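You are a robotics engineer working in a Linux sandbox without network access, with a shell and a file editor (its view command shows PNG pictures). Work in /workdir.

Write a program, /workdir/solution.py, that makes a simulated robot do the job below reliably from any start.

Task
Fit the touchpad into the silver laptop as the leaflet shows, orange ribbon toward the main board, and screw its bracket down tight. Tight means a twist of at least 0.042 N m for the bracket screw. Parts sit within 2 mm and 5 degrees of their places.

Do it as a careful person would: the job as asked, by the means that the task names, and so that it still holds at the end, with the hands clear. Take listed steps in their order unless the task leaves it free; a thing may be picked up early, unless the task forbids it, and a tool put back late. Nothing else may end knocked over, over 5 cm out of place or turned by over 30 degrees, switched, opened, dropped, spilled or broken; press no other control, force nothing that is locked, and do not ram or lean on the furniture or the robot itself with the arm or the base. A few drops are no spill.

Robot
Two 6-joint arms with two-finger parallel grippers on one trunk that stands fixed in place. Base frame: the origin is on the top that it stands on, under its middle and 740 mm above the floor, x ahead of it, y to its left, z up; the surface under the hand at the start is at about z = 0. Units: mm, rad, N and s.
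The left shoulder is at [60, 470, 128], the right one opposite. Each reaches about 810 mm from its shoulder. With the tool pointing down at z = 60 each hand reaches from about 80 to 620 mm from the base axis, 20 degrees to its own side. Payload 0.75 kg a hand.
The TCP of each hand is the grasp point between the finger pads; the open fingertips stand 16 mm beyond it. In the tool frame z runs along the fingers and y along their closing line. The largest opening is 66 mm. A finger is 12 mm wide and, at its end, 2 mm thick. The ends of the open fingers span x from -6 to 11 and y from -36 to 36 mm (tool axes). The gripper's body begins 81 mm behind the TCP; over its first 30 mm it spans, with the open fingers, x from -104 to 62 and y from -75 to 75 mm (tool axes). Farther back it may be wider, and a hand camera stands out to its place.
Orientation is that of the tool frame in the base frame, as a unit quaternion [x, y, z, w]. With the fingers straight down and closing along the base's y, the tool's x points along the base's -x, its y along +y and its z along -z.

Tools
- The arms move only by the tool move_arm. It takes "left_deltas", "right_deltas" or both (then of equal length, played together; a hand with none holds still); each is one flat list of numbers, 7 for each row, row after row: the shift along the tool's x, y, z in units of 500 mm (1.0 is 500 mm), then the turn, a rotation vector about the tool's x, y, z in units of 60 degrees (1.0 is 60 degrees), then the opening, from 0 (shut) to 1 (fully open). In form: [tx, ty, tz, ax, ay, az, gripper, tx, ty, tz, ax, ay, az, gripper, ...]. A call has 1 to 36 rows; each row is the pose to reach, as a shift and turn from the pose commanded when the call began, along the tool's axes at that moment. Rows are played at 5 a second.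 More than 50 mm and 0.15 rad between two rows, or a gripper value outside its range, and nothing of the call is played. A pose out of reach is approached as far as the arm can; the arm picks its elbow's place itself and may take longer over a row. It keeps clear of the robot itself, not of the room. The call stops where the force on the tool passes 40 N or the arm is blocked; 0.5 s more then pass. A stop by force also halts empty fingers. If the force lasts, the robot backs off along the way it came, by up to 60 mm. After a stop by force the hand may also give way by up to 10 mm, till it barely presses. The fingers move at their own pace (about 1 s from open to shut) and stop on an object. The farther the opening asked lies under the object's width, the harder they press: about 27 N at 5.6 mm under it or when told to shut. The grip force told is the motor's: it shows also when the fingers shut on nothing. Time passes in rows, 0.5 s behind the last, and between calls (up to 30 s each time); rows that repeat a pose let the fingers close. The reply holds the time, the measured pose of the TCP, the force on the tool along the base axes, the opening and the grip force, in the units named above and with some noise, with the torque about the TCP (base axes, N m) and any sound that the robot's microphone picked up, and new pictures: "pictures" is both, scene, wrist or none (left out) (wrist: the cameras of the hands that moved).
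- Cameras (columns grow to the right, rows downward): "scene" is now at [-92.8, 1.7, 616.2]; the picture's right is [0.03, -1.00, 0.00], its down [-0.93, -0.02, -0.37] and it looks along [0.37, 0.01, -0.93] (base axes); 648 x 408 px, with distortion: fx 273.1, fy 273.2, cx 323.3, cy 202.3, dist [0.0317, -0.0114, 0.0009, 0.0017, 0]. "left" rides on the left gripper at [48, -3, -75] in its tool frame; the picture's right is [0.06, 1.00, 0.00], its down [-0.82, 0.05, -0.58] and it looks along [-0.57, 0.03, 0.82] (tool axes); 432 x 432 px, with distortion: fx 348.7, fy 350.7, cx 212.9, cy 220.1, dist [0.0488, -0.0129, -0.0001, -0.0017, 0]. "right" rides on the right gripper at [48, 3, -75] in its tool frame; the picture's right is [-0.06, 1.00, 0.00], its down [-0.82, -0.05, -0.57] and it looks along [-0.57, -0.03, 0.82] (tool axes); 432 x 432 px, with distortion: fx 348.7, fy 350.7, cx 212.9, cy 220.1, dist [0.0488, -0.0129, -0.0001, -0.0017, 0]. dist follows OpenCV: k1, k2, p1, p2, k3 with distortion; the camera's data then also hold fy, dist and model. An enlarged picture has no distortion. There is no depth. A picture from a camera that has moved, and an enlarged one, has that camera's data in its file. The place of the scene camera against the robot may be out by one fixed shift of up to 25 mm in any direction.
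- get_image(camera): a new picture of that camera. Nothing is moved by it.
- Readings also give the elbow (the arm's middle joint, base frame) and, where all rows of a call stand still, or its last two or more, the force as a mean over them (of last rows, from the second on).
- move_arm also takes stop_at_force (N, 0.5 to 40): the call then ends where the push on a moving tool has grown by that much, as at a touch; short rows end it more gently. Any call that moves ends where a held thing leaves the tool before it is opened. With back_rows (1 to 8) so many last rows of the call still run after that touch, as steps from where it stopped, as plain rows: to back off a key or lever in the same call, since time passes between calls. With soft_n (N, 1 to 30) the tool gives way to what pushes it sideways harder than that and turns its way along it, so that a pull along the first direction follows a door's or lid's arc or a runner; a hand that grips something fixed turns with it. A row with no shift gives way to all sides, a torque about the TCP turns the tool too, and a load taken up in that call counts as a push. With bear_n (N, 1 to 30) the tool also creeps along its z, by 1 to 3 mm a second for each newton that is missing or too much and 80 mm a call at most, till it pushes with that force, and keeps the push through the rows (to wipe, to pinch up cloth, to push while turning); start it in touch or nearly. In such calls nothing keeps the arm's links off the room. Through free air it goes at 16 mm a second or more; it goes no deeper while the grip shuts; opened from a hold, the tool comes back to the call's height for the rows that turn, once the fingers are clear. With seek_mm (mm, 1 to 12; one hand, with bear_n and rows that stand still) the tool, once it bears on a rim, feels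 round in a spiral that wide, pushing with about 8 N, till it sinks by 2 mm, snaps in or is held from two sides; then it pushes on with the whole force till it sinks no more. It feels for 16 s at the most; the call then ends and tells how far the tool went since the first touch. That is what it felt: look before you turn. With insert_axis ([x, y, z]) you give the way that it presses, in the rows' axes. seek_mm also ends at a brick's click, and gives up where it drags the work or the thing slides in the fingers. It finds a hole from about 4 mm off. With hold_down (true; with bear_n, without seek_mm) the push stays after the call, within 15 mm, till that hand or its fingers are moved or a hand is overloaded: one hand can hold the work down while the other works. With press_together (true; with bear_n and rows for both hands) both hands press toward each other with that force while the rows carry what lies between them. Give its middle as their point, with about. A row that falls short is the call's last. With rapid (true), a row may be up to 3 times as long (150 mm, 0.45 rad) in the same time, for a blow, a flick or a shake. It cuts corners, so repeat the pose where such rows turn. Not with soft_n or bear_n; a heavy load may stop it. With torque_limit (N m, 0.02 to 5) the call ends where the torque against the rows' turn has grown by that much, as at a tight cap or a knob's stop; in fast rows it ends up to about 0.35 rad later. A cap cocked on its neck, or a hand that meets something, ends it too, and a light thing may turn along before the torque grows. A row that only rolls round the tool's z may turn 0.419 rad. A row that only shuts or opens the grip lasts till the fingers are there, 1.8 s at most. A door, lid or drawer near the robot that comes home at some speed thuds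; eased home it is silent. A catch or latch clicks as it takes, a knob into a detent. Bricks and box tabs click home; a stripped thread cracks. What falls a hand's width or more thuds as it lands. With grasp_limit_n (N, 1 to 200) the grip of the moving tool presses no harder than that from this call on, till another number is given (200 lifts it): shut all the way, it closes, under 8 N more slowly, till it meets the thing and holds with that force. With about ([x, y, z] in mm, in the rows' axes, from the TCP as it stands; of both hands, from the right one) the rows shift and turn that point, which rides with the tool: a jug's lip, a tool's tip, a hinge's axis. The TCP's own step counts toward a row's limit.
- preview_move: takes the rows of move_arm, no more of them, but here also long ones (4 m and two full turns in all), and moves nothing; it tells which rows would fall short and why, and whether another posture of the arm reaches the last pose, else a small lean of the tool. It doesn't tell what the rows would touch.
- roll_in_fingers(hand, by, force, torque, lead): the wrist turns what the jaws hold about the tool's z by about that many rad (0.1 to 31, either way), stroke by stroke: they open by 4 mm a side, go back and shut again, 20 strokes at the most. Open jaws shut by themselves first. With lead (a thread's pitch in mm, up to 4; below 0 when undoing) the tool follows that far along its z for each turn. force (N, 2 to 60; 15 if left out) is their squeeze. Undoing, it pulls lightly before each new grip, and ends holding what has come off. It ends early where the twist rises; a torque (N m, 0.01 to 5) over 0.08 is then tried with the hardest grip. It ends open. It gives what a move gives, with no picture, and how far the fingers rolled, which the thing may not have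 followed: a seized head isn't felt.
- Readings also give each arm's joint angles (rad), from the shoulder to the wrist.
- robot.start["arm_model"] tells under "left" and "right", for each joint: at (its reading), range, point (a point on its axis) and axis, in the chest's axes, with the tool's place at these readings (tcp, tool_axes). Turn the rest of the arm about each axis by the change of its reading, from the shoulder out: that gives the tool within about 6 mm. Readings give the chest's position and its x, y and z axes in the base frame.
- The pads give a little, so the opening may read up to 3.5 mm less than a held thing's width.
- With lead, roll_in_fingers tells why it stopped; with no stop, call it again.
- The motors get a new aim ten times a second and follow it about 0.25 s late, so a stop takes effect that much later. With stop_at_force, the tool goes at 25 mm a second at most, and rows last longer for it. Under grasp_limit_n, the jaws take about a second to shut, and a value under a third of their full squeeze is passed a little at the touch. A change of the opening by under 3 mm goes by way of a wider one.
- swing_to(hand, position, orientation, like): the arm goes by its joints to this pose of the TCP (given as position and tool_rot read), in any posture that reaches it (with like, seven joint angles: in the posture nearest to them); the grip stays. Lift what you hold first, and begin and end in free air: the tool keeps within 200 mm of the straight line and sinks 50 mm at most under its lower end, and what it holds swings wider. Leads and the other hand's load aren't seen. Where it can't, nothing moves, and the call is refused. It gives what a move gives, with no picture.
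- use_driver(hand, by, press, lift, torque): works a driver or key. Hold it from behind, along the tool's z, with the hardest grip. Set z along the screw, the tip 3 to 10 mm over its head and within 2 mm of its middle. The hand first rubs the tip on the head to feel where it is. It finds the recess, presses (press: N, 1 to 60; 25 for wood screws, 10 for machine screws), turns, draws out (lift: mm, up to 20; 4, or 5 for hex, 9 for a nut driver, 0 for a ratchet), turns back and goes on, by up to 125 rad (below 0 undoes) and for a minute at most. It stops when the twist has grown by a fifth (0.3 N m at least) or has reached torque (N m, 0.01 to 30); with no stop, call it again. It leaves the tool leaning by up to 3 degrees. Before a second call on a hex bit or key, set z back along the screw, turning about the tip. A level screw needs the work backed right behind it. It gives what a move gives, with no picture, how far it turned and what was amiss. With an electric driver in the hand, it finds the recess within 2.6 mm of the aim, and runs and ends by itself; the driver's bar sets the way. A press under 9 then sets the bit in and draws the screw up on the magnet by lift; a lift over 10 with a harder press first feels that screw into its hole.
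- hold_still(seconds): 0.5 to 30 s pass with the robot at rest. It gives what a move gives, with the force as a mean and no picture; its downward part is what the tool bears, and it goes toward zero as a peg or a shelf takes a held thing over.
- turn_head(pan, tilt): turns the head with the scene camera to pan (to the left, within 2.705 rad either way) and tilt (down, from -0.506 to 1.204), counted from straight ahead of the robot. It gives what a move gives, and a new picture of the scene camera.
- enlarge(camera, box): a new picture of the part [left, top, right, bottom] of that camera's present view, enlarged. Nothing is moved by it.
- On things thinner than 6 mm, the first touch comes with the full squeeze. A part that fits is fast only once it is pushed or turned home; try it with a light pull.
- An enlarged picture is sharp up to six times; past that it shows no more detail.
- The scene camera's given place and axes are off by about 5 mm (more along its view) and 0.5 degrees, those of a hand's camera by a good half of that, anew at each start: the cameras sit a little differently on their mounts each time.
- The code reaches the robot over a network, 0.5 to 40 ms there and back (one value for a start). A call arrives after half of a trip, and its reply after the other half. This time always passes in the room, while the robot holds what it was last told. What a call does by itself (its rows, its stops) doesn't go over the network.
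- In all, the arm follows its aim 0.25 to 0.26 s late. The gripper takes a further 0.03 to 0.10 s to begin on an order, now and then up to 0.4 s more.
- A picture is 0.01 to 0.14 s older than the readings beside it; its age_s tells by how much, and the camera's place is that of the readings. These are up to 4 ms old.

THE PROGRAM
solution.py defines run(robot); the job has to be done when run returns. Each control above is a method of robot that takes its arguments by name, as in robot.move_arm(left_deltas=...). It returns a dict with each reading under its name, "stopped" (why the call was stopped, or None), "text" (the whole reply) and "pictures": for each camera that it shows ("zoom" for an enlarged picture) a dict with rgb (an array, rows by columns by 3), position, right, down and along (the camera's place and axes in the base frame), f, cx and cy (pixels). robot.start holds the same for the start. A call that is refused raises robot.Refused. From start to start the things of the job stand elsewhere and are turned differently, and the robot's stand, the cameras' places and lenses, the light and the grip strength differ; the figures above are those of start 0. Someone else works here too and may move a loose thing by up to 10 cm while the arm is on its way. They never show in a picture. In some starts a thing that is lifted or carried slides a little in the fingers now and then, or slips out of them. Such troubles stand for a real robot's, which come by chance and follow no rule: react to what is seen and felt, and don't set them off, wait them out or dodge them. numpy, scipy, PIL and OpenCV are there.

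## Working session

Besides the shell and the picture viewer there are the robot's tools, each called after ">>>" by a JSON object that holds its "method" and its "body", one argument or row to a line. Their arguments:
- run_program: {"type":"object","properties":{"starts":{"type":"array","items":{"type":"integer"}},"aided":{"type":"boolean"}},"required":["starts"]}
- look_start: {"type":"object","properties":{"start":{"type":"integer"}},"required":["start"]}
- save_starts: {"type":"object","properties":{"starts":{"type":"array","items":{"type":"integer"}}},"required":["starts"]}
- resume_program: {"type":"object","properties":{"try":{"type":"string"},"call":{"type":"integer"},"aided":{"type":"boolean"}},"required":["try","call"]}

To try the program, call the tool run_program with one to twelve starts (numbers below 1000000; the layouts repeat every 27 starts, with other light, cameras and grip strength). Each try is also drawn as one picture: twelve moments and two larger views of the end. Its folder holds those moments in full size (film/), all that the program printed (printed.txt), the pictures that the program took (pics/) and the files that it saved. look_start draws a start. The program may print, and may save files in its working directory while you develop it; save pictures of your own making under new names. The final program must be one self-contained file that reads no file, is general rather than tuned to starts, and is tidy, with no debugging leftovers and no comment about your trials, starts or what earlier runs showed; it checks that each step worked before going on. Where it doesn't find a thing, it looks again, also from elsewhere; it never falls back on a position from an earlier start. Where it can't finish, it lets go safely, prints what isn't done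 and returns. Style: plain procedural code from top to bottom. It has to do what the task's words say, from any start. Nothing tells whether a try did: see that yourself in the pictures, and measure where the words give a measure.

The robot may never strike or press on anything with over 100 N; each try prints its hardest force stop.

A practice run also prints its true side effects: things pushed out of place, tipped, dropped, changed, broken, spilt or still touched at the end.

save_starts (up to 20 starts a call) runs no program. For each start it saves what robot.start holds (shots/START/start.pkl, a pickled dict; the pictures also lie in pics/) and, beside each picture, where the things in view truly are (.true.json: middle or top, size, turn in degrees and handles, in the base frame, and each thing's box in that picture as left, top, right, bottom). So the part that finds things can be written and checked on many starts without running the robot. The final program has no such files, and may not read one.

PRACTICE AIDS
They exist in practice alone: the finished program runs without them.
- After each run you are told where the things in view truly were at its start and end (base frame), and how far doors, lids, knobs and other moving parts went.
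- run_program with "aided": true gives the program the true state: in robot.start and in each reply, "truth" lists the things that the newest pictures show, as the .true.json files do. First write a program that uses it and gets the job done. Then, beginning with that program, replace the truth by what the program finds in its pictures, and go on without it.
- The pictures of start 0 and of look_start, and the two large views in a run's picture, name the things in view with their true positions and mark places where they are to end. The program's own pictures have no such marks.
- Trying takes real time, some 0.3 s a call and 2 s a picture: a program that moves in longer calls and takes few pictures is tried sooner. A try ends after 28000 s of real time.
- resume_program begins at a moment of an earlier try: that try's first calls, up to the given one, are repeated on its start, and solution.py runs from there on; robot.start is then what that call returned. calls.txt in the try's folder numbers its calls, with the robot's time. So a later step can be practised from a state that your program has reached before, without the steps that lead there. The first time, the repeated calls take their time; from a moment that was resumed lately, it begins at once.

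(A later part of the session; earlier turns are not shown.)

```bash
cd /workdir; cat src/e_shapes.py src/i_parts.py src/j_screws.py src/x_dbg.py src/x_exp.py; cat build.sh rs.sh t.sh q.sh v.sh final.sh
```

```text
# ---------------------------------------------------------------- the shapes of the things
#
# Each thing's x runs along it, and its y toward the main board where it belongs in the laptop. Its origin is the
# middle of its top face; the seat's is the middle of its floor.

POSTS = [(-58, -14.05), (58, 14.05), (-58, 14.05), (58, -14.05)]
POST_TOP = 4.55
RACK_HOLES = [32.2 * k for k in (-1.5, -0.5, 0.5, 1.5)]
RACK_TO_HEAD = 8.8
SCREW_LENGTH = 8.2
HEAD_HEIGHT = 3.8
DRIVER_LENGTH = 136.0
TUBE_TOP = 38.0

# Round bodies, as (height, radius) pairs.
CAP = [(-14, 8.0), (-12, 8.5), (-3, 8.5), (0, 6.0)]
HANDLE = [(-67, 9.7), (-14, 9.7)]
COLLAR = [(-86, 3.8), (-78, 6.95), (-67, 6.95)]
SHAFT = [(6, 2.15), (50, 2.15)]
BLADE = [(0, 1.28), (1.4, 2.15), (6, 2.15)]
FOOT = [(-8, 34.3), (0, 34.3)]
TUBE = [(0, 12), (90, 12)]


def round_body(profile, count=32):
    return np.vstack([circle(0, 0, z, radius, ANY, count=count)[:, :3] for z, radius in profile])


def laptop_outline():
    """What stays in sight of the laptop when the parts are in: the ribbon's lead and the main board's edge."""
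    return np.vstack([rectangle(-6, 6, 29.55, 58, 0.2, WARM),
                      line((-90, 58.08, 0.2), (-8, 58.08, 0.2), -LIGHT, step=3),
                      line((8, 58.08, 0.2), (90, 58.08, 0.2), -LIGHT, step=3)])


def posts_outline():
    return np.vstack([laptop_outline()] + [circle(x, y, POST_TOP, 4.15, WARM, POST_TOP) for x, y in POSTS])


def seat_outline():
    return np.vstack([posts_outline(), rectangle(-48, 48, -27, 27, 0, -LIGHT, cut=9.2)])


def pad_outline():
    board = np.vstack([rectangle(-47.5, 47.5, -26.5, 26.5, 0, GREEN, cut=2.1),
                       rectangle(-28.55, 40.28, -21.54, 21.32, 0, LIGHT, cut=1.1),
                       rectangle(-27.69, 39.42, -20.68, 20.46, 0, -LIGHT, cut=1.1)])
    ribbon = [line((-9.1, 26, 0.2), (-9.1, 22, 0.2), WARM, step=0.7),
              line((9.1, 22, 0.2), (9.1, 26, 0.2), WARM, step=0.7),
              line((8, 26.6, 0.2), (-8, 26.6, 0.2), WARM, step=0.7),
              line((-10, 14.37, 0.2), (10, 14.37, 0.2), LIGHT, step=0.7)]
    return np.vstack([board[(np.abs(board[:, 0]) > 13) | (board[:, 1] < 0)], *ribbon])


def bracket_outline(colour, posts=POSTS):
    ends = rectangle(-64, 64, -20, 20, 0, colour, 1.2)
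    windows = [circle(x, 0, 0, 9.13, colour, 1.2, 36, True) for x in (-26, 0, 26)]
    holes = [circle(x, y, 0, 2.0, colour, 1.2, 16, True) for x, y in posts]
    return np.vstack([ends[np.abs(ends[:, 0]) > 46], *windows, *holes])


def hole_outline():
    """The brass post, as it shows through a hole of the bracket."""
    return circle(0, 0, -0.4, 2.2, -BRASS, 0.5, 48, True)


def rack_outline(screws):
    heads = [moved(head_outline(24), at(x, 0, RACK_TO_HEAD)) for x in screws]
    return np.vstack([rectangle(-65, 65, -20, 20, 0, WARM, 9), *heads])


def head_outline(count=48):
    return circle(0, 0, -0.7, 3.38, -LIGHT, HEAD_HEIGHT - 0.7, count)


def rim_outline(width, colour):
    """The middle of that half of a head's rim where a hand's camera doesn't see the head's mirroring wall."""
    outline = circle(0, 0, -0.9, 3.45, colour, count=192)
    return outline[(outline[:, 0] > -0.2) & (np.abs(outline[:, 1]) < width / 2)]


def collar_outline(eye):
    outline = silhouette(round_body(COLLAR, 96), eye, WARM, [round_body(HANDLE)], 0.3)
    return outline[outline[:, 2] < -82]


def driver_outline(eye):
    return np.vstack([silhouette(round_body(CAP, 48), eye, WARM),
                      silhouette(round_body(COLLAR, 64), eye, WARM, [round_body(HANDLE)])])


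def bit_outline(eye):
    """The two crossed blades and the shaft above them, about the screwdriver's end."""
    blade = np.vstack([box(radius, 0.46, z, z) for z, radius in BLADE])
    bodies = [blade, blade[:, [1, 0, 2]], round_body(SHAFT)]
    outline = np.vstack([silhouette(body, eye, -LIGHT, bodies[:k] + bodies[k + 1:], step)
                         for k, (body, step) in enumerate(zip(bodies, (0.15, 0.15, 1)))])
    return outline[outline[:, 2] < 20]


def stand_outline(eye):
    return silhouette(round_body(FOOT, 64), eye, -GREEN, [round_body(TUBE)], 3)


def socket_outline():
    return circle(0, 0, 0, 2.65, -LIGHT, count=48)


def finger_outline(width):
    """The edges of both fingers, about the point between their tips."""
    edges = [((8.52, -0.14, -0.11), (-1.2, -0.14, -0.03), (0, -1, 0.3)),
             ((-1.55, -0.14, -0.03), (-11.73, 2.6, -30), (-1, -1, 0)),
             ((8.52, -0.14, -0.11), (8.52, 1.43, -0.11), (1, 0, 0)),
             ((8.52, 1.43, -0.11), (12.47, 10.39, -20), (1, 0, 0))]
    finger = []
    for a, b, out in edges:
        finger.append(line(a, b, -LIGHT, step=0.7))
        finger[-1][:, 6:9] = out
    finger = np.vstack(finger)
    finger[:, 1] += width / 2
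    return np.vstack([finger, finger * np.r_[np.tile((1, -1, 1), 3), np.ones(4)]])


def finger_body(width, side):
    corners = np.array([(-1.6, -0.2, 0), (8.6, -0.2, 0), (8.6, 1.5, 0), (-1.6, 1.5, 0),
                        (-27, 6, -75), (24, 6, -75), (24, 36, -75), (-27, 36, -75)])
    return (corners + (0, width / 2, 0)) * (1, side, 1)


def box(x, y, z0, z1):
    return np.array([(i * x, j * y, z) for i in (-1, 1) for j in (-1, 1) for z in (z0, z1)], float)


# ---------------------------------------------------------------- the touchpad and the bracket


def part_grasps(arm, part):
    """Across the part: at its middle if possible, else toward its far end, with the hand leaning outward."""
    return [over(at(), shift, 0, -part["depth"], 0, lean)
            for shift, lean in ((3.7, 0), (14, 0), (24, 0), (14, 0.2), (24, 0.2), (30, 0.35), (30, 0.5))]


def take_part(job, part):
    arm = job["left"]
    arm["opening"] = OPEN
    grasp = reach_for(job, arm, part, part_grasps, 80)
    for height, speed in ((22, 150), (0, 30)):
        move(arm, part["pose"] @ at(z=height) @ grasp, speed)
        need(locate(part, look(arm), 4), f"the {part['name']} was gone when the hand came down")
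    settle(arm, part["pose"] @ grasp, (1.3, 1.3, 0.7), 0.02, tries=8)
    grab(arm, part)
    part["outline"] = part["later_outline"]
    lift(arm, 25, 60)


def check_part(job, part):
    """Looks at a part in the laptop. Tells whether it lies flat in its place."""
    arm, seat = job["left"], job["seat"]
    arm["opening"] = OPEN
    move(arm, over(seat["pose"], -30, 0, 50))
    view = look(arm)
    laptop = dict(seat, outline=part["around"])
    need(locate(part, view, 8, 0.1), f"the {part['name']} was not seen in the laptop")
    need(locate(laptop, view, 4, slack=[20, 20, 0.5, 0.003, 0.003, 0.02]), "the laptop was not seen")
    miss = gap(at(z=part["top"]), inv(laptop["pose"]) @ part["pose"])
    dbg('PLACED', part['name'], miss * DEG, tr(part['name'], 'laptop'))  # DBG
    return norm(miss[:2]) < 1.5 and abs(miss[2]) < 2.0 and np.abs(miss[3:]).max() < 0.02


def fit_part(job, part):
    arm, seat = job["left"], job["seat"]
    if not arm["holds"]:
        take_part(job, part)
    for height in (18, 9):
        goal = seat["pose"] @ at(z=part["top"] + height) @ inv(part["held"])
        travel(job, arm, goal, 45 if apart(tip(arm), goal) > 15 else 0)
        view = look(arm)
        need(locate_in_hand(arm, view, 15), f"the {part['name']} was not seen in the fingers")
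        hide(view, apply(part["pose"], part["body"]), 3)
        expect(job, seat, locate(seat, view, 4, slack=[20, 20, 0.3, 0.003, 0.003, 0.01]))
        seat["pose"] = level(seat["pose"], seat["z"])
    goal = seat["pose"] @ at(z=part["top"]) @ inv(part["held"])
    settle(arm, at(z=7) @ goal, (0.5, 0.5, 1.5), 0.012, part["held"][:3, 3])
    for height in (3, 0, -0.7):
        move(arm, at(z=height) @ goal, 10)
        dbg('lower', height, gap(goal, tip(arm)) * DEG, arm['force'])  # DBG
    need(min(apart(goal, tip(arm)), gap(goal, tip(arm))[2]) < 1.6, f"the {part['name']} came down beside its place")
    release(arm, part["width"] + 9)
    lift(arm, 25)
    need(check_part(job, part), f"the {part['name']} does not lie flat in its place")
    seat["outline"] = part["around"]


# ---------------------------------------------------------------- setting the screws by hand

STROKE = 2.8
PITCH = 0.5
STARTED = 5.7
SEATED = 3.05
PINCH = over(at(), 2.0, 0, 0.75 - HEAD_HEIGHT)


def screw_grasps(arm, rack):
    """At the rack's next screw. The arm wavers toward its shoulder, so the fingers best close across that way."""
    ways = [(0.4, 0), (0, 0.08), (0.8, 0), (2.8, 0), (2.4, 0), (0, 0.16), (1.2, 0), (1.8, 0), (0, 0.24)]
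    ways = [(0, 0)] + [(side * turn, side * lean) for turn, lean in ways for side in (1, -1)]
    place = at(rack["screws"][0], 0, RACK_TO_HEAD)
    yaw = bearing(arm, rack["pose"] @ place) - yaw_of(rack["pose"])
    return [place @ at(yaw=yaw + turn) @ pose(turn=(0, lean, 0)) @ PINCH for turn, lean in ways]


def pinch(arm, screw, grasp):
    """Grips a screw by its head, and evenly from both sides, since it tips over otherwise."""
    rim = dict(screw, outline=rim_outline(8, -WARM))
    arm["opening"] = 16
    for _ in range(12):
        goal = screw["pose"] @ grasp
        if apart(tip(arm), goal) > 3:
            tap(arm, goal, at(), -1.5, 0)
        if not settle(arm, goal, (0.8, 0.25, 0.3), 0.02):
            dbg('unsettled', apply(inv(goal), tip(arm)[:3, 3]))  # DBG
            continue
        if locate(rim, look(arm, apply(screw["pose"], box(16, 16, 0, 0))), 3):
            screw["pose"] = rim["pose"]
        if (np.abs(apply(inv(screw["pose"] @ grasp), tip(arm)[:3, 3])) < (1.5, 0.35, 0.4)).all():
            t0 = near('screw', tip(arm))[-3:]  # DBG
            grip(arm, 0)
            dbg('pinch', arm['width'], apply(inv(screw["pose"] @ grasp), tip(arm)[:3, 3]), t0, near('screw', tip(arm)))  # DBG
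            if abs(arm["width"] - screw["width"]) < 0.5:
                return hold(arm, screw)
            grip(arm, 16)
    lift(arm, 14)
    raise Trouble("the fingers did not get hold of the screw")


def take_screw(job):
    arm, rack, screw, head = job["right"], job["rack"], job["screw"], job["head"]
    arm["opening"] = 40
    need(rack["screws"], "no screw is left in the rack")
    x, *others = rack["screws"]
    aside = -15 * np.sign(x)
    grasp = reach_for(job, arm, rack, screw_grasps, 70, aside)
    rack["screws"] = others + [x]
    place = at(x, 0, RACK_TO_HEAD, yaw_of(grasp) + np.pi)
    arm["opening"] = 22
    move(arm, rack["pose"] @ at(z=12) @ grasp, 80)
    view = look(arm, apply(rack["pose"] @ place, box(24, 24, -8, 0)))
    locate(rack, view, 4, slack=[5, 5, 1, 0.005, 0.005, 0.01])
    head["pose"] = rack["pose"] @ place
    expect(job, rack, locate(head, view, 4))
    ridge = rack["pose"] @ at(aside, 0, -HEAD_HEIGHT) @ inv(rack["pose"]) @ head["pose"]
    arm["opening"] = 3
    top = feel(arm, over(level(ridge, ridge[2, 3])), at(3.5)) + HEAD_HEIGHT
    lift(arm, 12, learn=False)
    screw["pose"] = level(along_sight(head["pose"], view, top), top)
    pinch(arm, screw, inv(place) @ grasp)
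    rack.update(screws=others, outline=rack_outline(others))
    lift(arm, 12, 20)


def over_post(job, post, height):
    """The frame at a height above one of the bracket's holes, turned so that the wrist has a full stroke ahead."""
    place = job["bracket"]["pose"] @ at(*post, height)
    return at(*place[:3, 3], bearing(job["right"], place) + STROKE)


def beside(job, place, distance):
    """A place on the bracket, from which the arm gets to the given one without swinging its shoulder."""
    way = distance * at(yaw=bearing(job["right"], place))[:3, 0]
    return min((pose(side * way) @ place for side in (-1, 1)), key=lambda T: apart(T, job["bracket"]["pose"]))


def look_past_screw(arm):
    """Follows the held screw's slide along the fingertips. Gives a view of it and of what lies ahead of it."""
    view = look(arm, apply(tip(arm) @ at(8), box(16, 14, 0, 0)), fingers=True)
    locate_in_hand(arm, view, 4, [4, 0.01, 0.01, 0.001, 0.001, 0.001])
    dbg('held', arm["holds"]['held'][:3, 3], near('screw', tip(arm)))  # DBG
    return view


def enter_hole(job, post):
    """Brings the held screw's tip into a hole of the bracket. Gives the hole's mouth.

    A tap that misses may shift the laptop, so the hole is located anew after every second one."""
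    arm, hole = job["right"], job["hole"]
    hole["pose"], top = over_post(job, post, 0), None
    goal = hole["pose"] @ at(8, 0, 14) @ inv(end_in_hand(arm))
    travel(job, arm, goal, 35 if apart(tip(arm), goal) > 20 else goal[2, 3])
    for shifts in np.array_split(spiral(2.6), 14):
        view, end = look_past_screw(arm), end_in_hand(arm)
        expect(job, job["bracket"], locate(hole, view, 7))
        top = top or feel(arm, beside(job, hole["pose"], 7), end)
        mouth = along_sight(hole["pose"], view, top)
        if sink(arm, mouth, end, 0.7, 5, shifts):
            return mouth
        tap(arm, hole["pose"] @ at(8), end, -14, 0)
    raise Trouble("the screw did not go into its hole")


def set_screw(job, post):
    """Sets a screw into a hole of the bracket and gives it its first turn."""
    arm = job["right"]
    if arm["holds"]:
        roll(arm, arm["angles"][5] - 0.2)  # Frees the screw if its thread has already caught.
    else:
        take_screw(job)
    mouth = enter_hole(job, post)
    dbg('sunk', gap(mouth, tip(arm) @ end_in_hand(arm))[:3], near('screw', tip(arm)))  # DBG
    press(arm, 4)
    dbg('pressed', gap(mouth, tip(arm) @ end_in_hand(arm))[:3], mouth[2, 3] - job["bracket"]["z"], near('screw', tip(arm)))  # DBG
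    down = gap(mouth, tip(arm) @ end_in_hand(arm))[2] < -1.5
    if not down and mouth[2, 3] < job["bracket"]["z"] - 1.7:
        grip(arm, 7.3)  # The screw sits so deep in the fingers that they land first: let it drop a little.
        grip(arm, 0)
    need(down, "the screw did not go down to its thread")
    look_past_screw(arm)
    T0 = tip(arm) @ end_in_hand(arm)  # DBG
    twist(arm, 1.9, job["screw"]["held"][:3, 3])
    dbg('rolled', gap(T0, tip(arm) @ end_in_hand(arm))[:3], arm['width'], near('screw', tip(arm)))  # DBG
    relax(arm)
    release(arm, 11)
    lift(arm, 15, 30)


def check_screw(job, post):
    """Makes sure that a screw stands upright in its hole."""
    arm, head, bracket = job["right"], job["head"], job["bracket"]
    goal = over(over_post(job, post, 18), yaw=-STROKE)
    arm["opening"] = OPEN
    travel(job, arm, goal, 50 if apart(tip(arm), goal) > 20 else 0)
    view = look(arm, apply(over_post(job, post, 0), box(36, 36, 0, 0)))
    expect(job, bracket, locate(bracket, view, 8, slack=LEVEL))
    bracket["pose"] = level(bracket["pose"], bracket["z"])
    head["pose"] = place = over_post(job, post, STARTED)
    need(locate(head, view, 6) and apart(head["pose"], place) < 1.8, "a screw does not stand upright in its hole")
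    dbg('STARTED', gap(place, head['pose'])[:2], near('screw', head['pose']))  # DBG


import pickle as _pk, time as _tm
TAG={'tag':None,'n':0,'t0':_tm.time(),'state':{},'arms':{}}
class Spy:
    def __init__(s,robot):
        s._r=robot; s.start=robot.start; s.Refused=robot.Refused; s._log('start',{},robot.start)
    def _log(s,name,kw,r):
        TAG['state'].update({k:v for k,v in r.items() if k not in('pictures','truth','text','arm_model')})
        if 'truth' in r: TAG['truth']=r['truth']
        d=dict(r); d['what']=('zoom '+kw['camera']) if name=='enlarge' else name; d['kw']=kw; d['tag']=TAG['tag']; d['state']=dict(TAG['state']); d['n']=TAG['n']; d.setdefault('pictures',{})
        d['arms']={h:{k:v for k,v in a.items() if k not in('robot','reply','lens','holds')} for h,a in TAG['arms'].items()}
        d['holds']={h:a['holds'] and a['holds']['name'] for h,a in TAG['arms'].items()}
        if TAG.get('job'): d['job']={k:{a:b for a,b in t.items() if a not in('outline','later_outline','around','information','body')} if isinstance(t,dict) else t for k,t in TAG['job'].items() if k not in('robot','left','right')}
        if name=='enlarge': d['pictures']={}
        if name=='start' and 'first' in TAG: d['first']=TAG['first']
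        for k,t in (TAG.get('job') or {}).items():
            if isinstance(t,dict) and isinstance(t.get('outline'),np.ndarray) and TAG.setdefault('outl',{}).get(k) is not t['outline']:
                TAG['outl'][k]=t['outline']; d.setdefault('outl',{})[k]=t['outline']
        d['real']=_tm.time()-TAG['t0']
        with open('log.pkl','ab') as f: _pk.dump(d,f)
    def __getattr__(s,name):
        def call(**kw):
            r=getattr(s._r,name)(**kw); TAG['n']+=1; s._log(name,kw,r); return r
        return call
def dbg(*a):
    with open('dbg.txt','a') as f: print('[%d %.0fs]'%(TAG['n'],TAG['state'].get('t',0)),*[np.round(x,2) if isinstance(x,(float,np.ndarray)) else x for x in a],file=f)
np.set_printoptions(suppress=True,linewidth=200)
DEG=np.array([1,1,1,57.3,57.3,57.3])
_make_arm=make_arm
def make_arm(robot,hand):
    a=_make_arm(robot,hand); TAG['arms'][hand]=a; return a

def shot(name,view,items,k=2):
    TAG['shots']=TAG.get('shots',0)+1
    with open('views.pkl','ab') as f: _pk.dump(dict(n=TAG['n'],name=name,view=dict(view,rgb=view['rgb'].round().astype('u1'),clear=np.packbits(view['clear']>0,1)),items=items),f)
def truth(name):
    return [t for t in TAG.get('truth',[]) if t['name']==name]
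def near(name,T):
    L=[t for t in TAG.get('truth',[]) if t['name'].endswith(name)]
    L=sorted(L,key=lambda t:np.hypot(*(np.array(t['centre'][:2])+TAG['job']['right']['offset'][8:10]-T[:2,3])))[:1]
    return ' '.join('%s y%d t%d'%([round(v) for v in t['centre']],t['yaw'],t['tilt']) for t in L)
import re
def notes(l):
    return [x for x in l.get('text','').split('\n') if not re.match(r'(t:|left_|right_|chest|head pan|left joints allow|right joints allow)',x) and x.strip()]
def tr(*names):
    return ' '.join('%s:%s y%d t%d'%(t['name'].split()[-1],[round(v) for v in t['centre']],t['yaw'],t['tilt']) for n in names for t in TAG.get('truth',[]) if t['name'].endswith(n))
#!/bin/bash
# build.sh [extra.py]: debugging build
cd /workdir; cat src/[a-w]_*.py src/x_dbg.py src/x_exp.py $1 > solution.py; python3 tools/undef.py solution.py
#!/bin/bash
# rs.sh RUN CALL exp.py : debug build that resumes
cd /workdir; python3 tools/resume.py $1 $2 > /tmp/res.py; cat $3 >> /tmp/res.py; ./build.sh /tmp/res.py
#!/bin/bash
# t.sh RUNNO : troubles of each start
cd /workdir; for d in $(ls -d runs/$1_start* | sort -V); do grep 'TROUBLE' $d/dbg.txt | sed 's/TROUBLE //' | cut -c1-130 | uniq -f2 -c | sed "s/^ */${d#*start} /"; done
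#!/bin/bash
# q.sh RUN FROM TO : compact
cd /workdir; ./d.sh $1 ${2:-0} ${4:-110} ${3:-99999} | sed 's/ [0-9]*s\]//' | grep -v locate | awk '{if($2=="tap") printf "%s ",$6; else print}' | sed 's/\] / /g'
#!/bin/bash
# v.sh RUN SLICE COLS
cd /workdir; python3 - <<F
from tools.vz import *
S=shots('$1'); S=${2:-S}; show(S,${3:-4},${4:-1},gamma=.7)
F
#!/bin/bash
# final.sh : build without debugging lines
cd /workdir; cat src/0_doc.txt src/[a-w]_*.py | grep -v '# DBG$' > solution.py; python3 tools/undef.py solution.py; awk 'length>120' solution.py; grep -n "dbg\|shot(\|TAG" solution.py; wc -l solution.py
```

```bash
cd /workdir; cat d.sh; cat tools/resume.py | head -50; n=$(grep -n 'STEP tighten screw 1' runs/066_start43/dbg.txt | cut -d: -f1); tail -n +$n runs/066_start43/dbg.txt | grep -v locate | cut -c1-170 | head -70
```

```text
#!/bin/bash
# d.sh RUN FROMCALL WIDTH [TOCALL]
awk -v n=${2:-0} -v m=${4:-99999} '{x=substr($1,2)+0} x>=n && x<=m' /workdir/runs/$1/dbg.txt | grep -v '   after\| tile ' | sed "s/\.0\b//g; s/  */ /g; s/\[ /[/g; s/ \]/]/g; s/\b0\././g" | cut -c1-${3:-200}
import sys,base64,zlib
sys.path.insert(0,'/workdir')
from tools.lg import *
L=load(sys.argv[1]); n=int(sys.argv[2])
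i=[k for k,l in enumerate(L) if l['n']==n][-1]
nx=L[min(i+1,len(L)-1)]
st=L[0].get('first') or {k:v for k,v in L[0].items() if k not in('truth','arms','state','holds')}
st=dict(st,pictures={c:dict(p,rgb=np.zeros(p['rgb'].shape,'u1')) for c,p in st['pictures'].items()})
outl={}
for l in L[:i+2]: outl.update(l.get('outl',{}))
blob=base64.b64encode(zlib.compress(pickle.dumps((st,nx['arms'],nx['holds'],nx['job'],L[i]['state'],outl)))).decode()
print(f'''
def resume(robot):
    import base64,zlib
    st,arms,holds,things,state,outl=_pk.loads(zlib.decompress(base64.b64decode("{blob}")))
    TAG['n']={n}; TAG['first']=st; TAG['state']=dict(state)
    robot=Spy(robot); robot.start=st
    job=make_job(robot); TAG['job']=job
    for k,t in things.items():
        if isinstance(t,dict) and k in job: job[k].update(t)
        else: job[k]=t
    for k,o in outl.items(): job[k]['outline']=o
    for h,a in arms.items():
        job[h].update(a,reply=dict(state,text='',stopped=None))
        job[h]['holds']=next((t for t in job.values() if isinstance(t,dict) and holds[h] and t.get('name')==holds[h]),None)
    return job
''')
[359 427s] STEP tighten screw 1 614
[360 427s] grasp screwdriver's stand [ 306.75 -199.32   51.5 ] -1.63 0.0
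[376 443s] palm 0 [-0.05  0.44  0.81  0.21 -0.1  -0.26] [-1.  -1.8  5. ]
[377 444s] palm 2 [ 1.41  1.3   0.56  0.42 -0.56 -0.11] [ 0.  -1.1  8.6]
[378 446s] grab screwdriver 12.2 [  0.08  -0.21 -91.89  -0.16  -0.21  -0.05]
[383 452s] bit [-0.7   0.06 43.5 ] [ -0.    0.  -92.5]
[383 452s] FOUND BIT 1.0 [-0.83  0.21 43.5 ] [  0.19  -0.22 -92.5 ]
[388 457s] bit [-0.87  0.23 43.5 ] [  0.19  -0.22 -92.5 ]
[389 459s] tap -4 [-0.52 -2.57  3.81] -0.6 0.4
[390 462s] tap 1.0 [0.31 1.68 1.53] 1.6 0.5
[391 464s] tap 0.07 [0.17 0.44 1.63] 0.8 0.37
[392 467s] tap -4 [-0.13  0.58  2.44] -2.5 0.57
[393 469s] tap -4 [0.1  0.1  4.42] -3.0 0.79
[394 472s] tap 1.0 [-0.59  0.66  1.82] 0.5 0.38
[395 474s] tap -0.22 [-0.35  0.09  1.83] 0.4 0.35
[396 477s] tap 1.6 [-0.49  0.1  -0.77] -2.2 0.38
[397 478s] pressed [-0.22  0.24 -1.14] [ 1.1  5.6 14.5] 0.38
[398 483s] STROKE 5.9 [-0.12 -0.16] 3.0 [ 0.5  5.  11.5] 0.49 2.8 False 0.03 12.2 [125, 87, 16] y-119 t0
[403 489s] bit [-0.8   0.22 43.5 ] [  0.19  -0.22 -92.5 ]
[404 491s] tap 1.6 [ 0.23 -0.43 -0.65] -1.6 0.27
[405 492s] pressed [-0.2  -0.01 -1.24] [-0.3  0.5 12.9] 0.43
[406 497s] STROKE 5.46 [-0.31 -0.08] 3.76 [ -2.  -10.4   7.7] 0.48 2.8 False 0.02 12.2 [125, 87, 16] y-73 t0
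[411 504s] bit [-0.8   0.24 43.5 ] [  0.19  -0.22 -92.5 ]
[412 506s] tap 1.6 [ 0.88  0.34 -0.52] -1.9 0.29
[413 507s] pressed [-0.13 -0.15 -2.42] [ -2.9 -12.    6.9] 0.44
[414 511s] STROKE 5.01 [-0.17 -0.13] 2.18 [-0.5 -4.9  7.9] 0.51 2.79 False 0.02 12.2 [125, 87, 15] y-32 t0
[419 518s] bit [-0.79  0.22 43.5 ] [  0.19  -0.22 -92.5 ]
[420 520s] tap 1.6 [ 0.65 -0.06 -0.66] -1.4 0.19
[421 521s] pressed [-0.19  0.12 -1.28] [ -1.7 -11.4   7.1] 0.35
[422 525s] STROKE 4.56 [-0.21 -0.08] 2.88 [-0.9 -3.6  8.3] 0.49 2.79 False 0.02 12.2 [125, 87, 15] y14 t0
[427 531s] bit [-0.77  0.27 43.5 ] [  0.19  -0.22 -92.5 ]
[428 534s] tap 1.6 [ 1.05 -0.16 -0.11] -0.9 0.31
[429 536s] tap 1.6 [-0.35  0.04 -0.95] -1.5 0.12
[430 537s] pressed [-0.32  0.1  -2.56] [ 0.5  1.3 12.1] 0.41
[431 542s] STROKE 4.12 [-0.39 -0.05] 1.06 [-1.5 -8.3  6.9] 0.52 2.79 False 0.02 12.2 [125, 88, 15] y58 t0
[436 548s] bit [-0.73  0.23 43.5 ] [  0.19  -0.22 -92.5 ]
[437 551s] tap 1.6 [-0.21 -0.14 -0.81] -1.9 0.14
[438 552s] pressed [-0.07  0.28 -1.09] [-0.3 -5.3 13.2] 0.28
[439 556s] STROKE 3.67 [-0.32  0.03] 2.15 [-0.6  2.9 12.2] 0.15 2.79 False 0.04 12.2 [125, 88, 14] y105 t0
[444 562s] bit [-0.71  0.18 43.5 ] [  0.19  -0.22 -92.5 ]
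[445 565s] tap 1.6 [ 0.14 -0.59 -0.94] -2.0 0.2
[446 566s] pressed [-0.32 -0.05 -2.54] [ -2.3 -10.2   6.5] 0.28
[447 568s] STOP ['stopped in row 3 (right hand): the torque grew by the amount asked; the commanded pose is now the measured one'] [123.99  95.01  60.6 ] [-0.3 -4.2 -0.9]
[447 568s] STROKE 3.23 [-0.04 -0.03] 0.88 [-0.3 -4.2 -0.9] 0.31 -2.03 True -0.05 12.2 [125, 88, 14] y67 t0
[452 571s] bit [-0.7   0.21 43.5 ] [  0.19  -0.22 -92.5 ]
[453 574s] tap -4 [-2.51 -0.37  9.26] -0.4 1.45
[454 576s] tap -4 [-0.27  0.46  6.03] -2.3 0.86
[455 579s] tap -4 [0.39 0.22 3.96] -2.7 0.39
[456 582s] tap 1.0 [-0.29  0.97 -0.27] -1.0 0.1
[457 584s] tap 1.87 [-0.01  0.48 -0.08] 0.1 0.14
[458 587s] tap 1.6 [-0.09 -1.08 -0.32] -0.2 0.14
[459 589s] tap 1.6 [ 0.09  0.06 -0.82] -1.1 0.14
[460 590s] pressed [-0.12  0.09 -1.02] [ -1.5 -11.    8. ] 0.36
[461 594s] STOP ['stopped in row 11 (right hand): the torque grew by the amount asked; the commanded pose is now the measured one'] [124.23  94.96  60.54] [ 0.1 -3.2 -1.2
[461 594s] STROKE 3.14 [-0.02 -0.08] 0.81 [ 0.1 -3.2 -1.2] 0.56 -1.85 True -0.02 12.2 [125, 88, 14] y62 t0
[463 596s] STEP tighten screw 2 877
[469 602s] bit [-0.68  0.29 43.5 ] [  0.19  -0.22 -92.5 ]
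[469 602s] FOUND BIT 1.0 [-0.74  0.32 43.5 ] [  0.28  -0.27 -92.5 ]
[474 607s] bit [-0.81  0.3  43.5 ] [  0.28  -0.27 -92.5 ]
[475 609s] tap -4 [-1.48 -1.06  2.88] 2.2 0.32
[476 612s] tap -4 [-0.17  0.33  3.53] 3.1 0.18
[477 614s] tap 1.0 [ 0.2  -0.57  1.54] 8.6 0.25
[478 617s] tap 0.06 [0.71 0.06 1.53] 8.5 0.2
[479 620s] tap -4 [0.98 0.45 3.66] 3.9 0.18
[480 622s] tap 1.0 [ 0.63 -0.17  1.63] 11.6 0.18
[481 625s] tap -0.03 [-0.39 -0.55  1.21] 4.5 0.13
[482 627s] tap 0.39 [-0.39 -0.13  1.19] 9.5 0.11
[483 630s] tap 1.6 [-0.64  0.14 -0.13] 5.6 0.28
[484 632s] tap 1.6 [ 0.    0.2  -0.43] 6.0 0.15
[485 633s] pressed [ 0.01  0.26 -0.58] [ 0.3  2.9 15.8] 0.17
```

```bash
cd /workdir; ./d.sh 066_start47 370 150 | grep -v locate | head -120
```

```text
[370 459s] STARTED [.04 -.2] [125, -29, 17] y-175 t0
[370 459s] STEP tighten screw 1 669
[371 459s] grasp screwdriver's stand [222.64 -232.04 51.5] -1.6 0
[391 479s] palm 0 [.68 -.15 .95 -.2 -.22 -.26] [-.3 -.4 6.3]
[392 480s] palm 2 [1.57 .83 .98 .14 -.29 -.02] [-2.9 -1. 13.4]
[393 481s] grab screwdriver 12.2 [-.78 .65 -91.61 .16 -.31 .01]
[399 489s] bit [.45 .96 43.5] [-. -. -92.5]
[399 489s] FOUND BIT .97 [-.95 2. 43.47] [2.12 -1.59 -92.45]
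[404 493s] bit [-.89 2.19 43.46] [2.12 -1.59 -92.45]
[405 496s] tap -4 [-.47 .38 4.2] -1 .8
[406 498s] tap 1 [.9 1.63 3.97] 2.9 .29
[407 501s] tap -2.37 [.2 .61 4.17] 1.6 .6
[408 503s] tap -4 [-.12 -1.69 1.78] -1.5 .25
[409 506s] tap -4 [.8 1.02 6.14] 1 1.18
[410 508s] tap -4 [.76 1.2 4.12] -2.5 .79
[411 511s] tap 1 [.55 1.74 4.01] 1.9 .44
[412 514s] tap -2.41 [-.36 -1.64 2.39] -1.7 .16
[413 516s] tap -.79 [-.74 -.04 .1] -2 .07
[414 518s] tap 1.5 [.02 -.35 -1.63] -2 .19
[415 521s] tap 3.23 [-.05 .16 -1.65] -.8 .2
[416 524s] tap 3.25 [-.04 -.01 -1.64] .6 .18
[417 526s] tap 1.6 [.87 -.36 -1.16] -2.7 .19
[418 527s] pressed [.94 -.62 -3.36] [.9 6.9 11.8] .44
[419 528s] STOP ['stopped in row 2 (right hand): the torque grew by the amount asked; the commanded pose is now the measured one'] [116.89 93.13 61.59
[419 528s] STROKE 2.75 [.53 -.68] -.63 [-1. -2.3 .5] .39 -2.68 True .01 12.9 [125, 87, 17] y-175 t0
[420 530s] SHORT LIFT 18 6.52
[425 533s] bit [-3.3 2.25 43.38] [2.12 -1.59 -92.45]
[426 535s] tap -4 [-2.74 .82 11.13] -3.3 1.61
[427 538s] tap -4 [-1.37 .69 4.22] -2.3 .83
[428 540s] tap 1 [-.58 .38 -.48] -3.3 .27
[429 543s] tap 2.08 [.22 1.42 1.33] -1.1 .16
[430 546s] tap .27 [-.14 -.77 .73] -1.9 .27
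[431 548s] tap .87 [-.29 .41 .23] -2.9 .32
[432 551s] tap 1.37 [.14 -.64 .63] -2.3 .18
[433 553s] tap 1.6 [-.54 .73 1.79] 2.1 .34
[434 556s] tap 1.6 [-.28 1.65 1.89] -.9 .27
[435 558s] tap 1.6 [1.16 -1.1 1.09] -.4 .16
[436 561s] tap 1.6 [-1.17 -1.08 -1.49] -2.7 .31
[437 562s] pressed [-.83 -1.61 -4.19] [-1.7 -8.8 4.3] .68
[437 562s] STROKE 3.37 [-.83 -1.61] -.82 [-1.7 -8.8 4.3] .68 -2.79 False .03 12.9 [125, 87, 17] y-175 t0
[442 566s] bit [-3.99 2.29 43.35] [2.12 -1.59 -92.45]
[443 568s] tap -4 [1.27 -.22 5.13] -2.7 .47
[444 571s] tap -4 [-2.11 .21 4.55] -.5 .69
[445 573s] tap 1 [-.2 .02 -.76] -3.3 .26
[446 576s] tap 2.36 [-.01 -1.82 -2.06] -2.3 .52
[447 578s] tap 3.66 [-.53 -.15 -3.57] -2.6 .45
[448 581s] tap 5.17 [.89 .73 -4.25] -2 .5
[449 583s] tap 5.85 [-1.21 1.41 -4.06] -1.4 .77
[450 586s] tap 1.6 [-.38 -1.33 -1.14] -3 .32
[451 587s] pressed [-.42 -1.77 -3.54] [-.3 -3.6 8.4] .78
[451 587s] STROKE 2.75 [-.42 -1.77] -.79 [-.3 -3.6 8.4] .78 -2.79 False -.01 12.9 [125, 87, 17] y-175 t0
[456 590s] bit [-3.94 2.19 43.36] [2.12 -1.59 -92.45]
[457 593s] tap -4 [-.22 -.25 3.84] -3.1 .41
[458 596s] tap 1 [.81 -.45 -1.04] -3.4 .12
[459 598s] tap 2.64 [-.95 -.94 -1.93] -2.4 .36
[460 601s] tap 3.53 [.54 .63 -2.93] -3.8 .58
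[461 603s] tap 4.53 [-.64 -.48 -3.53] -.4 .42
[462 606s] tap 5.13 [-.25 .16 -3.63] .6 .45
[463 608s] tap 1.6 [1.65 -.85 -1.54] -1.7 .09
[464 611s] tap 1.6 [.42 -.17 -1.34] -2.5 .25
[465 612s] pressed [.56 -.12 -3.64] [1.5 2.7 9.5] .52
[465 612s] STROKE 2.75 [.56 -.12] -.89 [1.5 2.7 9.5] .52 -2.79 False .02 12.6 [125, 87, 17] y-175 t0
[470 616s] bit [-4.09 2.04 43.36] [2.12 -1.59 -92.45]
[471 618s] tap -4 [1.33 -.24 4.36] -2.7 .46
[472 621s] tap 1 [-1.99 1.35 -1.46] -2.6 .43
[473 624s] tap 3.06 [.27 .54 -3.24] -3.4 .58
[474 626s] tap 4.84 [-1.32 .27 -3.75] -.7 .52
[475 628s] tap 5.35 [.85 .55 -3.65] .5 .52
[476 631s] tap 1.6 [1.21 -.76 -1.72] -.7 .43
[477 632s] pressed [1.17 -1.12 -3.95] [-.1 -2.1 9.1] .8
[477 632s] STROKE 2.75 [1.17 -1.12] -1.2 [-.1 -2.1 9.1] .8 -2.79 False -.06 12.6 [125, 87, 17] y-175 t0
[482 636s] bit [-4.15 2.05 43.35] [2.12 -1.59 -92.45]
[483 638s] tap -4 [.48 -.13 3.75] -2.7 .48
[484 641s] tap 1 [.05 -.21 -.72] -3 .45
[485 644s] tap 2.32 [-.73 -.87 -1.85] -3.6 .4
[486 646s] tap 3.45 [-1.05 -.21 -2.84] -3.1 .74
[487 649s] tap 4.44 [.04 .39 -3.22] -1.9 .52
[488 651s] tap 4.82 [-.35 .23 -3.73] -1.1 .52
[489 654s] tap 5.33 [.26 1.82 -3.74] -1.2 .35
[490 656s] tap 1.6 [-.09 -.24 -2.36] -2.6 .37
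[491 657s] pressed [-.24 -.59 -3.73] [-.1 -8.7 8.1] .66
[491 657s] STROKE 2.75 [-.24 -.59] -.98 [-.1 -8.7 8.1] .66 -2.79 False -.01 12.6 [125, 87, 17] y-175 t0
[496 661s] bit [-4.27 2.01 43.35] [2.12 -1.59 -92.45]
[497 664s] tap -4 [.54 -.97 3.47] -1.8 .32
[498 666s] tap 1 [-1.3 1.25 -.73] -2.1 .35
[499 669s] tap 2.33 [.9 -.09 -2.3] -3.2 .32
[500 671s] tap 3.9 [-.22 .15 -3.63] -3 .49
[501 674s] tap 5.23 [-.84 1.27 -3.83] -1.4 .68
[502 676s] tap 5.43 [1.8 -2.41 -3.92] -1.1 .68
[503 679s] tap 1.6 [-.85 -.34 -.85] -3.6 .34
[504 680s] pressed [-.64 -.59 -3.93] [-1.7 -14.5 3.5] .8
[504 680s] STROKE 2.75 [-.64 -.59] -1.18 [-1.7 -14.5 3.5] .8 -2.79 False -.02 12.6 [125, 87, 17] y-175 t0
[509 684s] bit [-4.38 1.97 43.35] [2.12 -1.59 -92.45]
[510 686s] tap -4 [-.54 -.01 4.66] -3 .44
[511 689s] tap 1 [-.73 .64 -.73] -2.6 .35
[512 691s] tap 2.33 [-.3 -.75 -3.24] -2.9 .43
[513 694s] tap 4.84 [.35 .88 -3.91] -2 .49
[514 696s] tap 5.51 [-.53 .56 -3.82] .4 .42
[515 699s] tap 1.6 [1.25 -.72 -2.22] -2.5 .27
[516 700s] pressed [1.11 -.82 -3.92] [1.6 6.2 9.8] .61
[516 700s] STROKE 2.75 [1.11 -.82] -1.17 [1.6 6.2 9.8] .61 -2.79 False .01 12.6 [125, 87, 17] y-175 t0
[521 704s] TROUBLE drive_screw the screwdriver was not seen in the fingers
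[528 710s] TROUBLE drive_screw the screwdriver was not seen in the fingers
[530 710s] TROUBLE drive_screw the screwdriver was not seen in the fingers
[532 711s] TROUBLE drive_screw the screwdriver was not seen in the fingers
[534 712s] TROUBLE drive_screw the screwdriver was not seen in the fingers
[547 722s] TROUBLE put_driver_back the screwdriver was not seen in the fingers
[556 727s] bit [-4.64 2.13 43.33] [2.12 -1.59 -92.45]
[557 730s] tap -4 [.16 1. 5.26] 8.9 .09
[558 732s] tap -4 [-.7 .92 5.17] 9.4 .12
[559 735s] tap -4 [.79 .31 4.86] 12.4 .35
[560 737s] tap 1 [-1.34 1.99 -1.79] 4 .21
[561 740s] tap 3.39 [-.39 .93 -4.38] 3.6 .18
[562 742s] tap 5.98 [.73 .63 -6.71] 3.6 .3
[563 745s] tap 8.31 [.18 .31 -8.81] 4.2 .35
[564 748s] tap 10.41 [-.55 -1.21 -11.41] 3.7 .45
[565 750s] tap 13.01 [-.39 -1.01 -14.75] 2.7 .65
[566 752s] tap 16.35 [-.17 -.74 -17.96] 2.5 .63
[567 755s] tap 19.56 [.25 .91 -20.96] 2.6 .46
[568 758s] tap 22.56 [-.6 .29 -24.38] 3.4 .64
```

```bash
cd /workdir; ./d.sh 066_start47 393 190 426 | grep locate; ./v.sh 066_start47 "[s for s in S if s['n'] in (399,404,425)]" 4 0.8; cat tools/vz.py | head -60
```

```text
[399 489s] locate screwdriver 1 .96 [-. . -. -.34 -.29 .] @ [132.91 -49.77 180.54]
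[399 489s] locate bit .41 .58 [-2.66 -1.56 -.01 -1.28 .78 3.07] @ [130.93 -52.75 44.54]
[399 489s] locate bit .53 .9 [-1.09 -1.37 .02 -1.34 .89 13.62] @ [132.5 -52.55 44.57]
[399 489s] locate bit .52 .97 [-1.08 -1.37 .01 -1.37 .21 -1.27] @ [132.51 -52.56 44.56]
[399 489s] locate bit .47 .97 [-1.09 -1.37 . -1.33 -.19 -16.15] @ [132.51 -52.56 44.56]
[399 489s] locate bit .41 .97 [-1.11 -1.41 -.01 -1.65 -.07 -30.21] @ [132.49 -52.59 44.55]
[399 489s] locate bit .43 .66 [-2.22 -1.48 . -1.11 .15 -6.89] @ [131.37 -52.67 44.56]
[404 493s] locate screwdriver 1 1 [-. -. . -.01 -.08 .] @ [115.61 93.97 160.47]
[404 493s] locate screw's head .68 1 [-.61 -1.34 -.01 -. . -.] @ [117.56 91.25 20.29]
[425 533s] locate screwdriver 1 1 [. . -. -.93 .41 -.02] @ [113.46 93.7 163.91]
[425 533s] locate screw's head .68 .95 [.02 .09 -.01 -. -. -.] @ [117.78 91.71 21.52]
from tools.lg import *
def dbg(*a): pass
def shot(*a,**k): pass
DEG=np.array([1,1,1,57.3,57.3,57.3]); TAG={}
for f in sorted(glob.glob('/workdir/src/[a-w]_*.py')): exec(compile(open(f).read(),f,'exec'))
def campose(p):
    T=np.eye(4); U,_,V=np.linalg.svd(np.c_[p['right'],p['down'],p['along']]); T[:3,:3]=U@V; T[:3,3]=p['position']; return T
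def draw(view,items,k=2,raw=None):
    im=np.clip(view['rgb'][:,:,::-1] if raw is None else raw[:,:,::-1],0,255).astype('u1').copy()
    e=cv2.morphologyEx(view['clear'],cv2.MORPH_GRADIENT,np.ones((2,2),'u1'))>0; im[e]=(255,128,0)
    im=cv2.resize(im,None,fx=k,fy=k,interpolation=cv2.INTER_CUBIC)
    for o,T in items:
        _,px,n,d,s=lay_out(view,o,T)
        for p,ok,dd in zip(px,s,d):
            if abs(p).max()<5000: cv2.circle(im,tuple(int(v) for v in (((p+.5)*k-.5)*8).round()),8,((0,0,255) if dd<1 else (0,255,255)) if ok else (255,0,255),-1,cv2.LINE_AA,3)
    return im
from scipy.optimize import least_squares
def bundle(views,Ts,build,par,free,rounds=3,span=3,slack=[30]*3+[.2]*3,priors=None,reach=0.5,minshare=.5):
    par=dict(par)
    for r in range(rounds):
        H=np.zeros((len(free),)*2); g=np.zeros(len(free)); allr=[]
        for i,v in enumerate(views):
            vs=v if isinstance(v,list) else [v]
            pr=None if priors is None else priors[i]
            Ts[i],sh,_=fit([(v,build(par,v)) for v in vs],Ts[i],slack,reach,pr)
            if sh<minshare: continue
            A=[np.zeros((6,len(free)))];B=[np.diag(2/np.array(slack))];R=[np.zeros(6) if pr is None else 2*gap(np.eye(4),inv(Ts[i])@pr)/slack]
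            for v in vs:
                o=build(par,v); os_=[build({**par,k:par[k]+1e-4},v) for k in free]
                pts,px,n,d,s=lay_out(v,o,Ts[i])
                sc=v['f']/np.median(project(v,apply(Ts[i],pts))[1])
                off=find_edges(v,px,n,o[:,9:12],max(span,span*sc/6)); ok=s&np.isfinite(off)&(d<2.5)
                sg=np.hypot(max(.35,.04*sc)*span/3,d)[ok]; res=off[ok]/sg; w=1/np.sqrt(1+(res/2)**2)/sg
                def dv(P,T): return ((project(v,apply(T,P))[0]-px)*n).sum(1)[ok]
                A.append(np.array([dv(pts+(q[:,:3]-o[:,:3] if len(q)==len(o) else 0),Ts[i])/1e-4 for q in os_]).T*w[:,None])
                B.append(np.array([dv(pts,Ts[i]@pose(e[:3],e[3:]))/1e-5 for e in np.eye(6)*1e-5]).T*w[:,None]); R.append(off[ok]*w); allr.append(off[ok])
            A,B,R=np.vstack(A),np.vstack(B),np.concatenate(R)
            Q=np.linalg.qr(B)[0]; A-=Q@(Q.T@A); H+=A.T@A; g+=A.T@R
        H+=np.eye(len(free)); dlt=np.linalg.solve(H,g)
        for k,x in zip(free,dlt): par[k]+=x
    sd=np.sqrt(np.diag(np.linalg.inv(H)))
    print('mad px %.3f'%np.median(np.abs(np.concatenate(allr))),' '.join(f'{k}={par[k]:.2f}({s:.2f})' for k,s in zip(free,sd)))
    return par
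def tool(s,h):
    return pose(s[h+'_position'],Rot.from_quat(s[h+'_tool_rot']).as_rotvec())
def fuse(ch,s,h):
    q=np.array(s[h+'_joint angles'])[JOINTS]; T,J=forward(ch,q); w=1/np.array([.06]*3+[.0008]*3)
    A=np.vstack([J*w[:,None],np.eye(6)/.0006]); return q+np.linalg.lstsq(A,np.r_[gap(T,tool(s,h))*w,np.zeros(6)],rcond=None)[0],J,q
def table(L,ch,h):
    D=[]
    for l in L:
        if h+'_position' not in l: continue
        q,J,qr=fuse(ch,l,h); C=np.eye(4);C[:3,3],C[:3,:3]=l['cmd'][h]; qc=backward(ch,C,q)
        D.append((np.full(6,l['t']),qc,q,J.T@np.r_[np.array(l[h+'_wrist_force'])/1000,l[h+'_moment']],qr))
    return np.array(D)

def shots(run):
    S=[]
    with open(glob.glob(f'/workdir/runs/{run}/views.pkl')[0],'rb') as f:
        while True:
```

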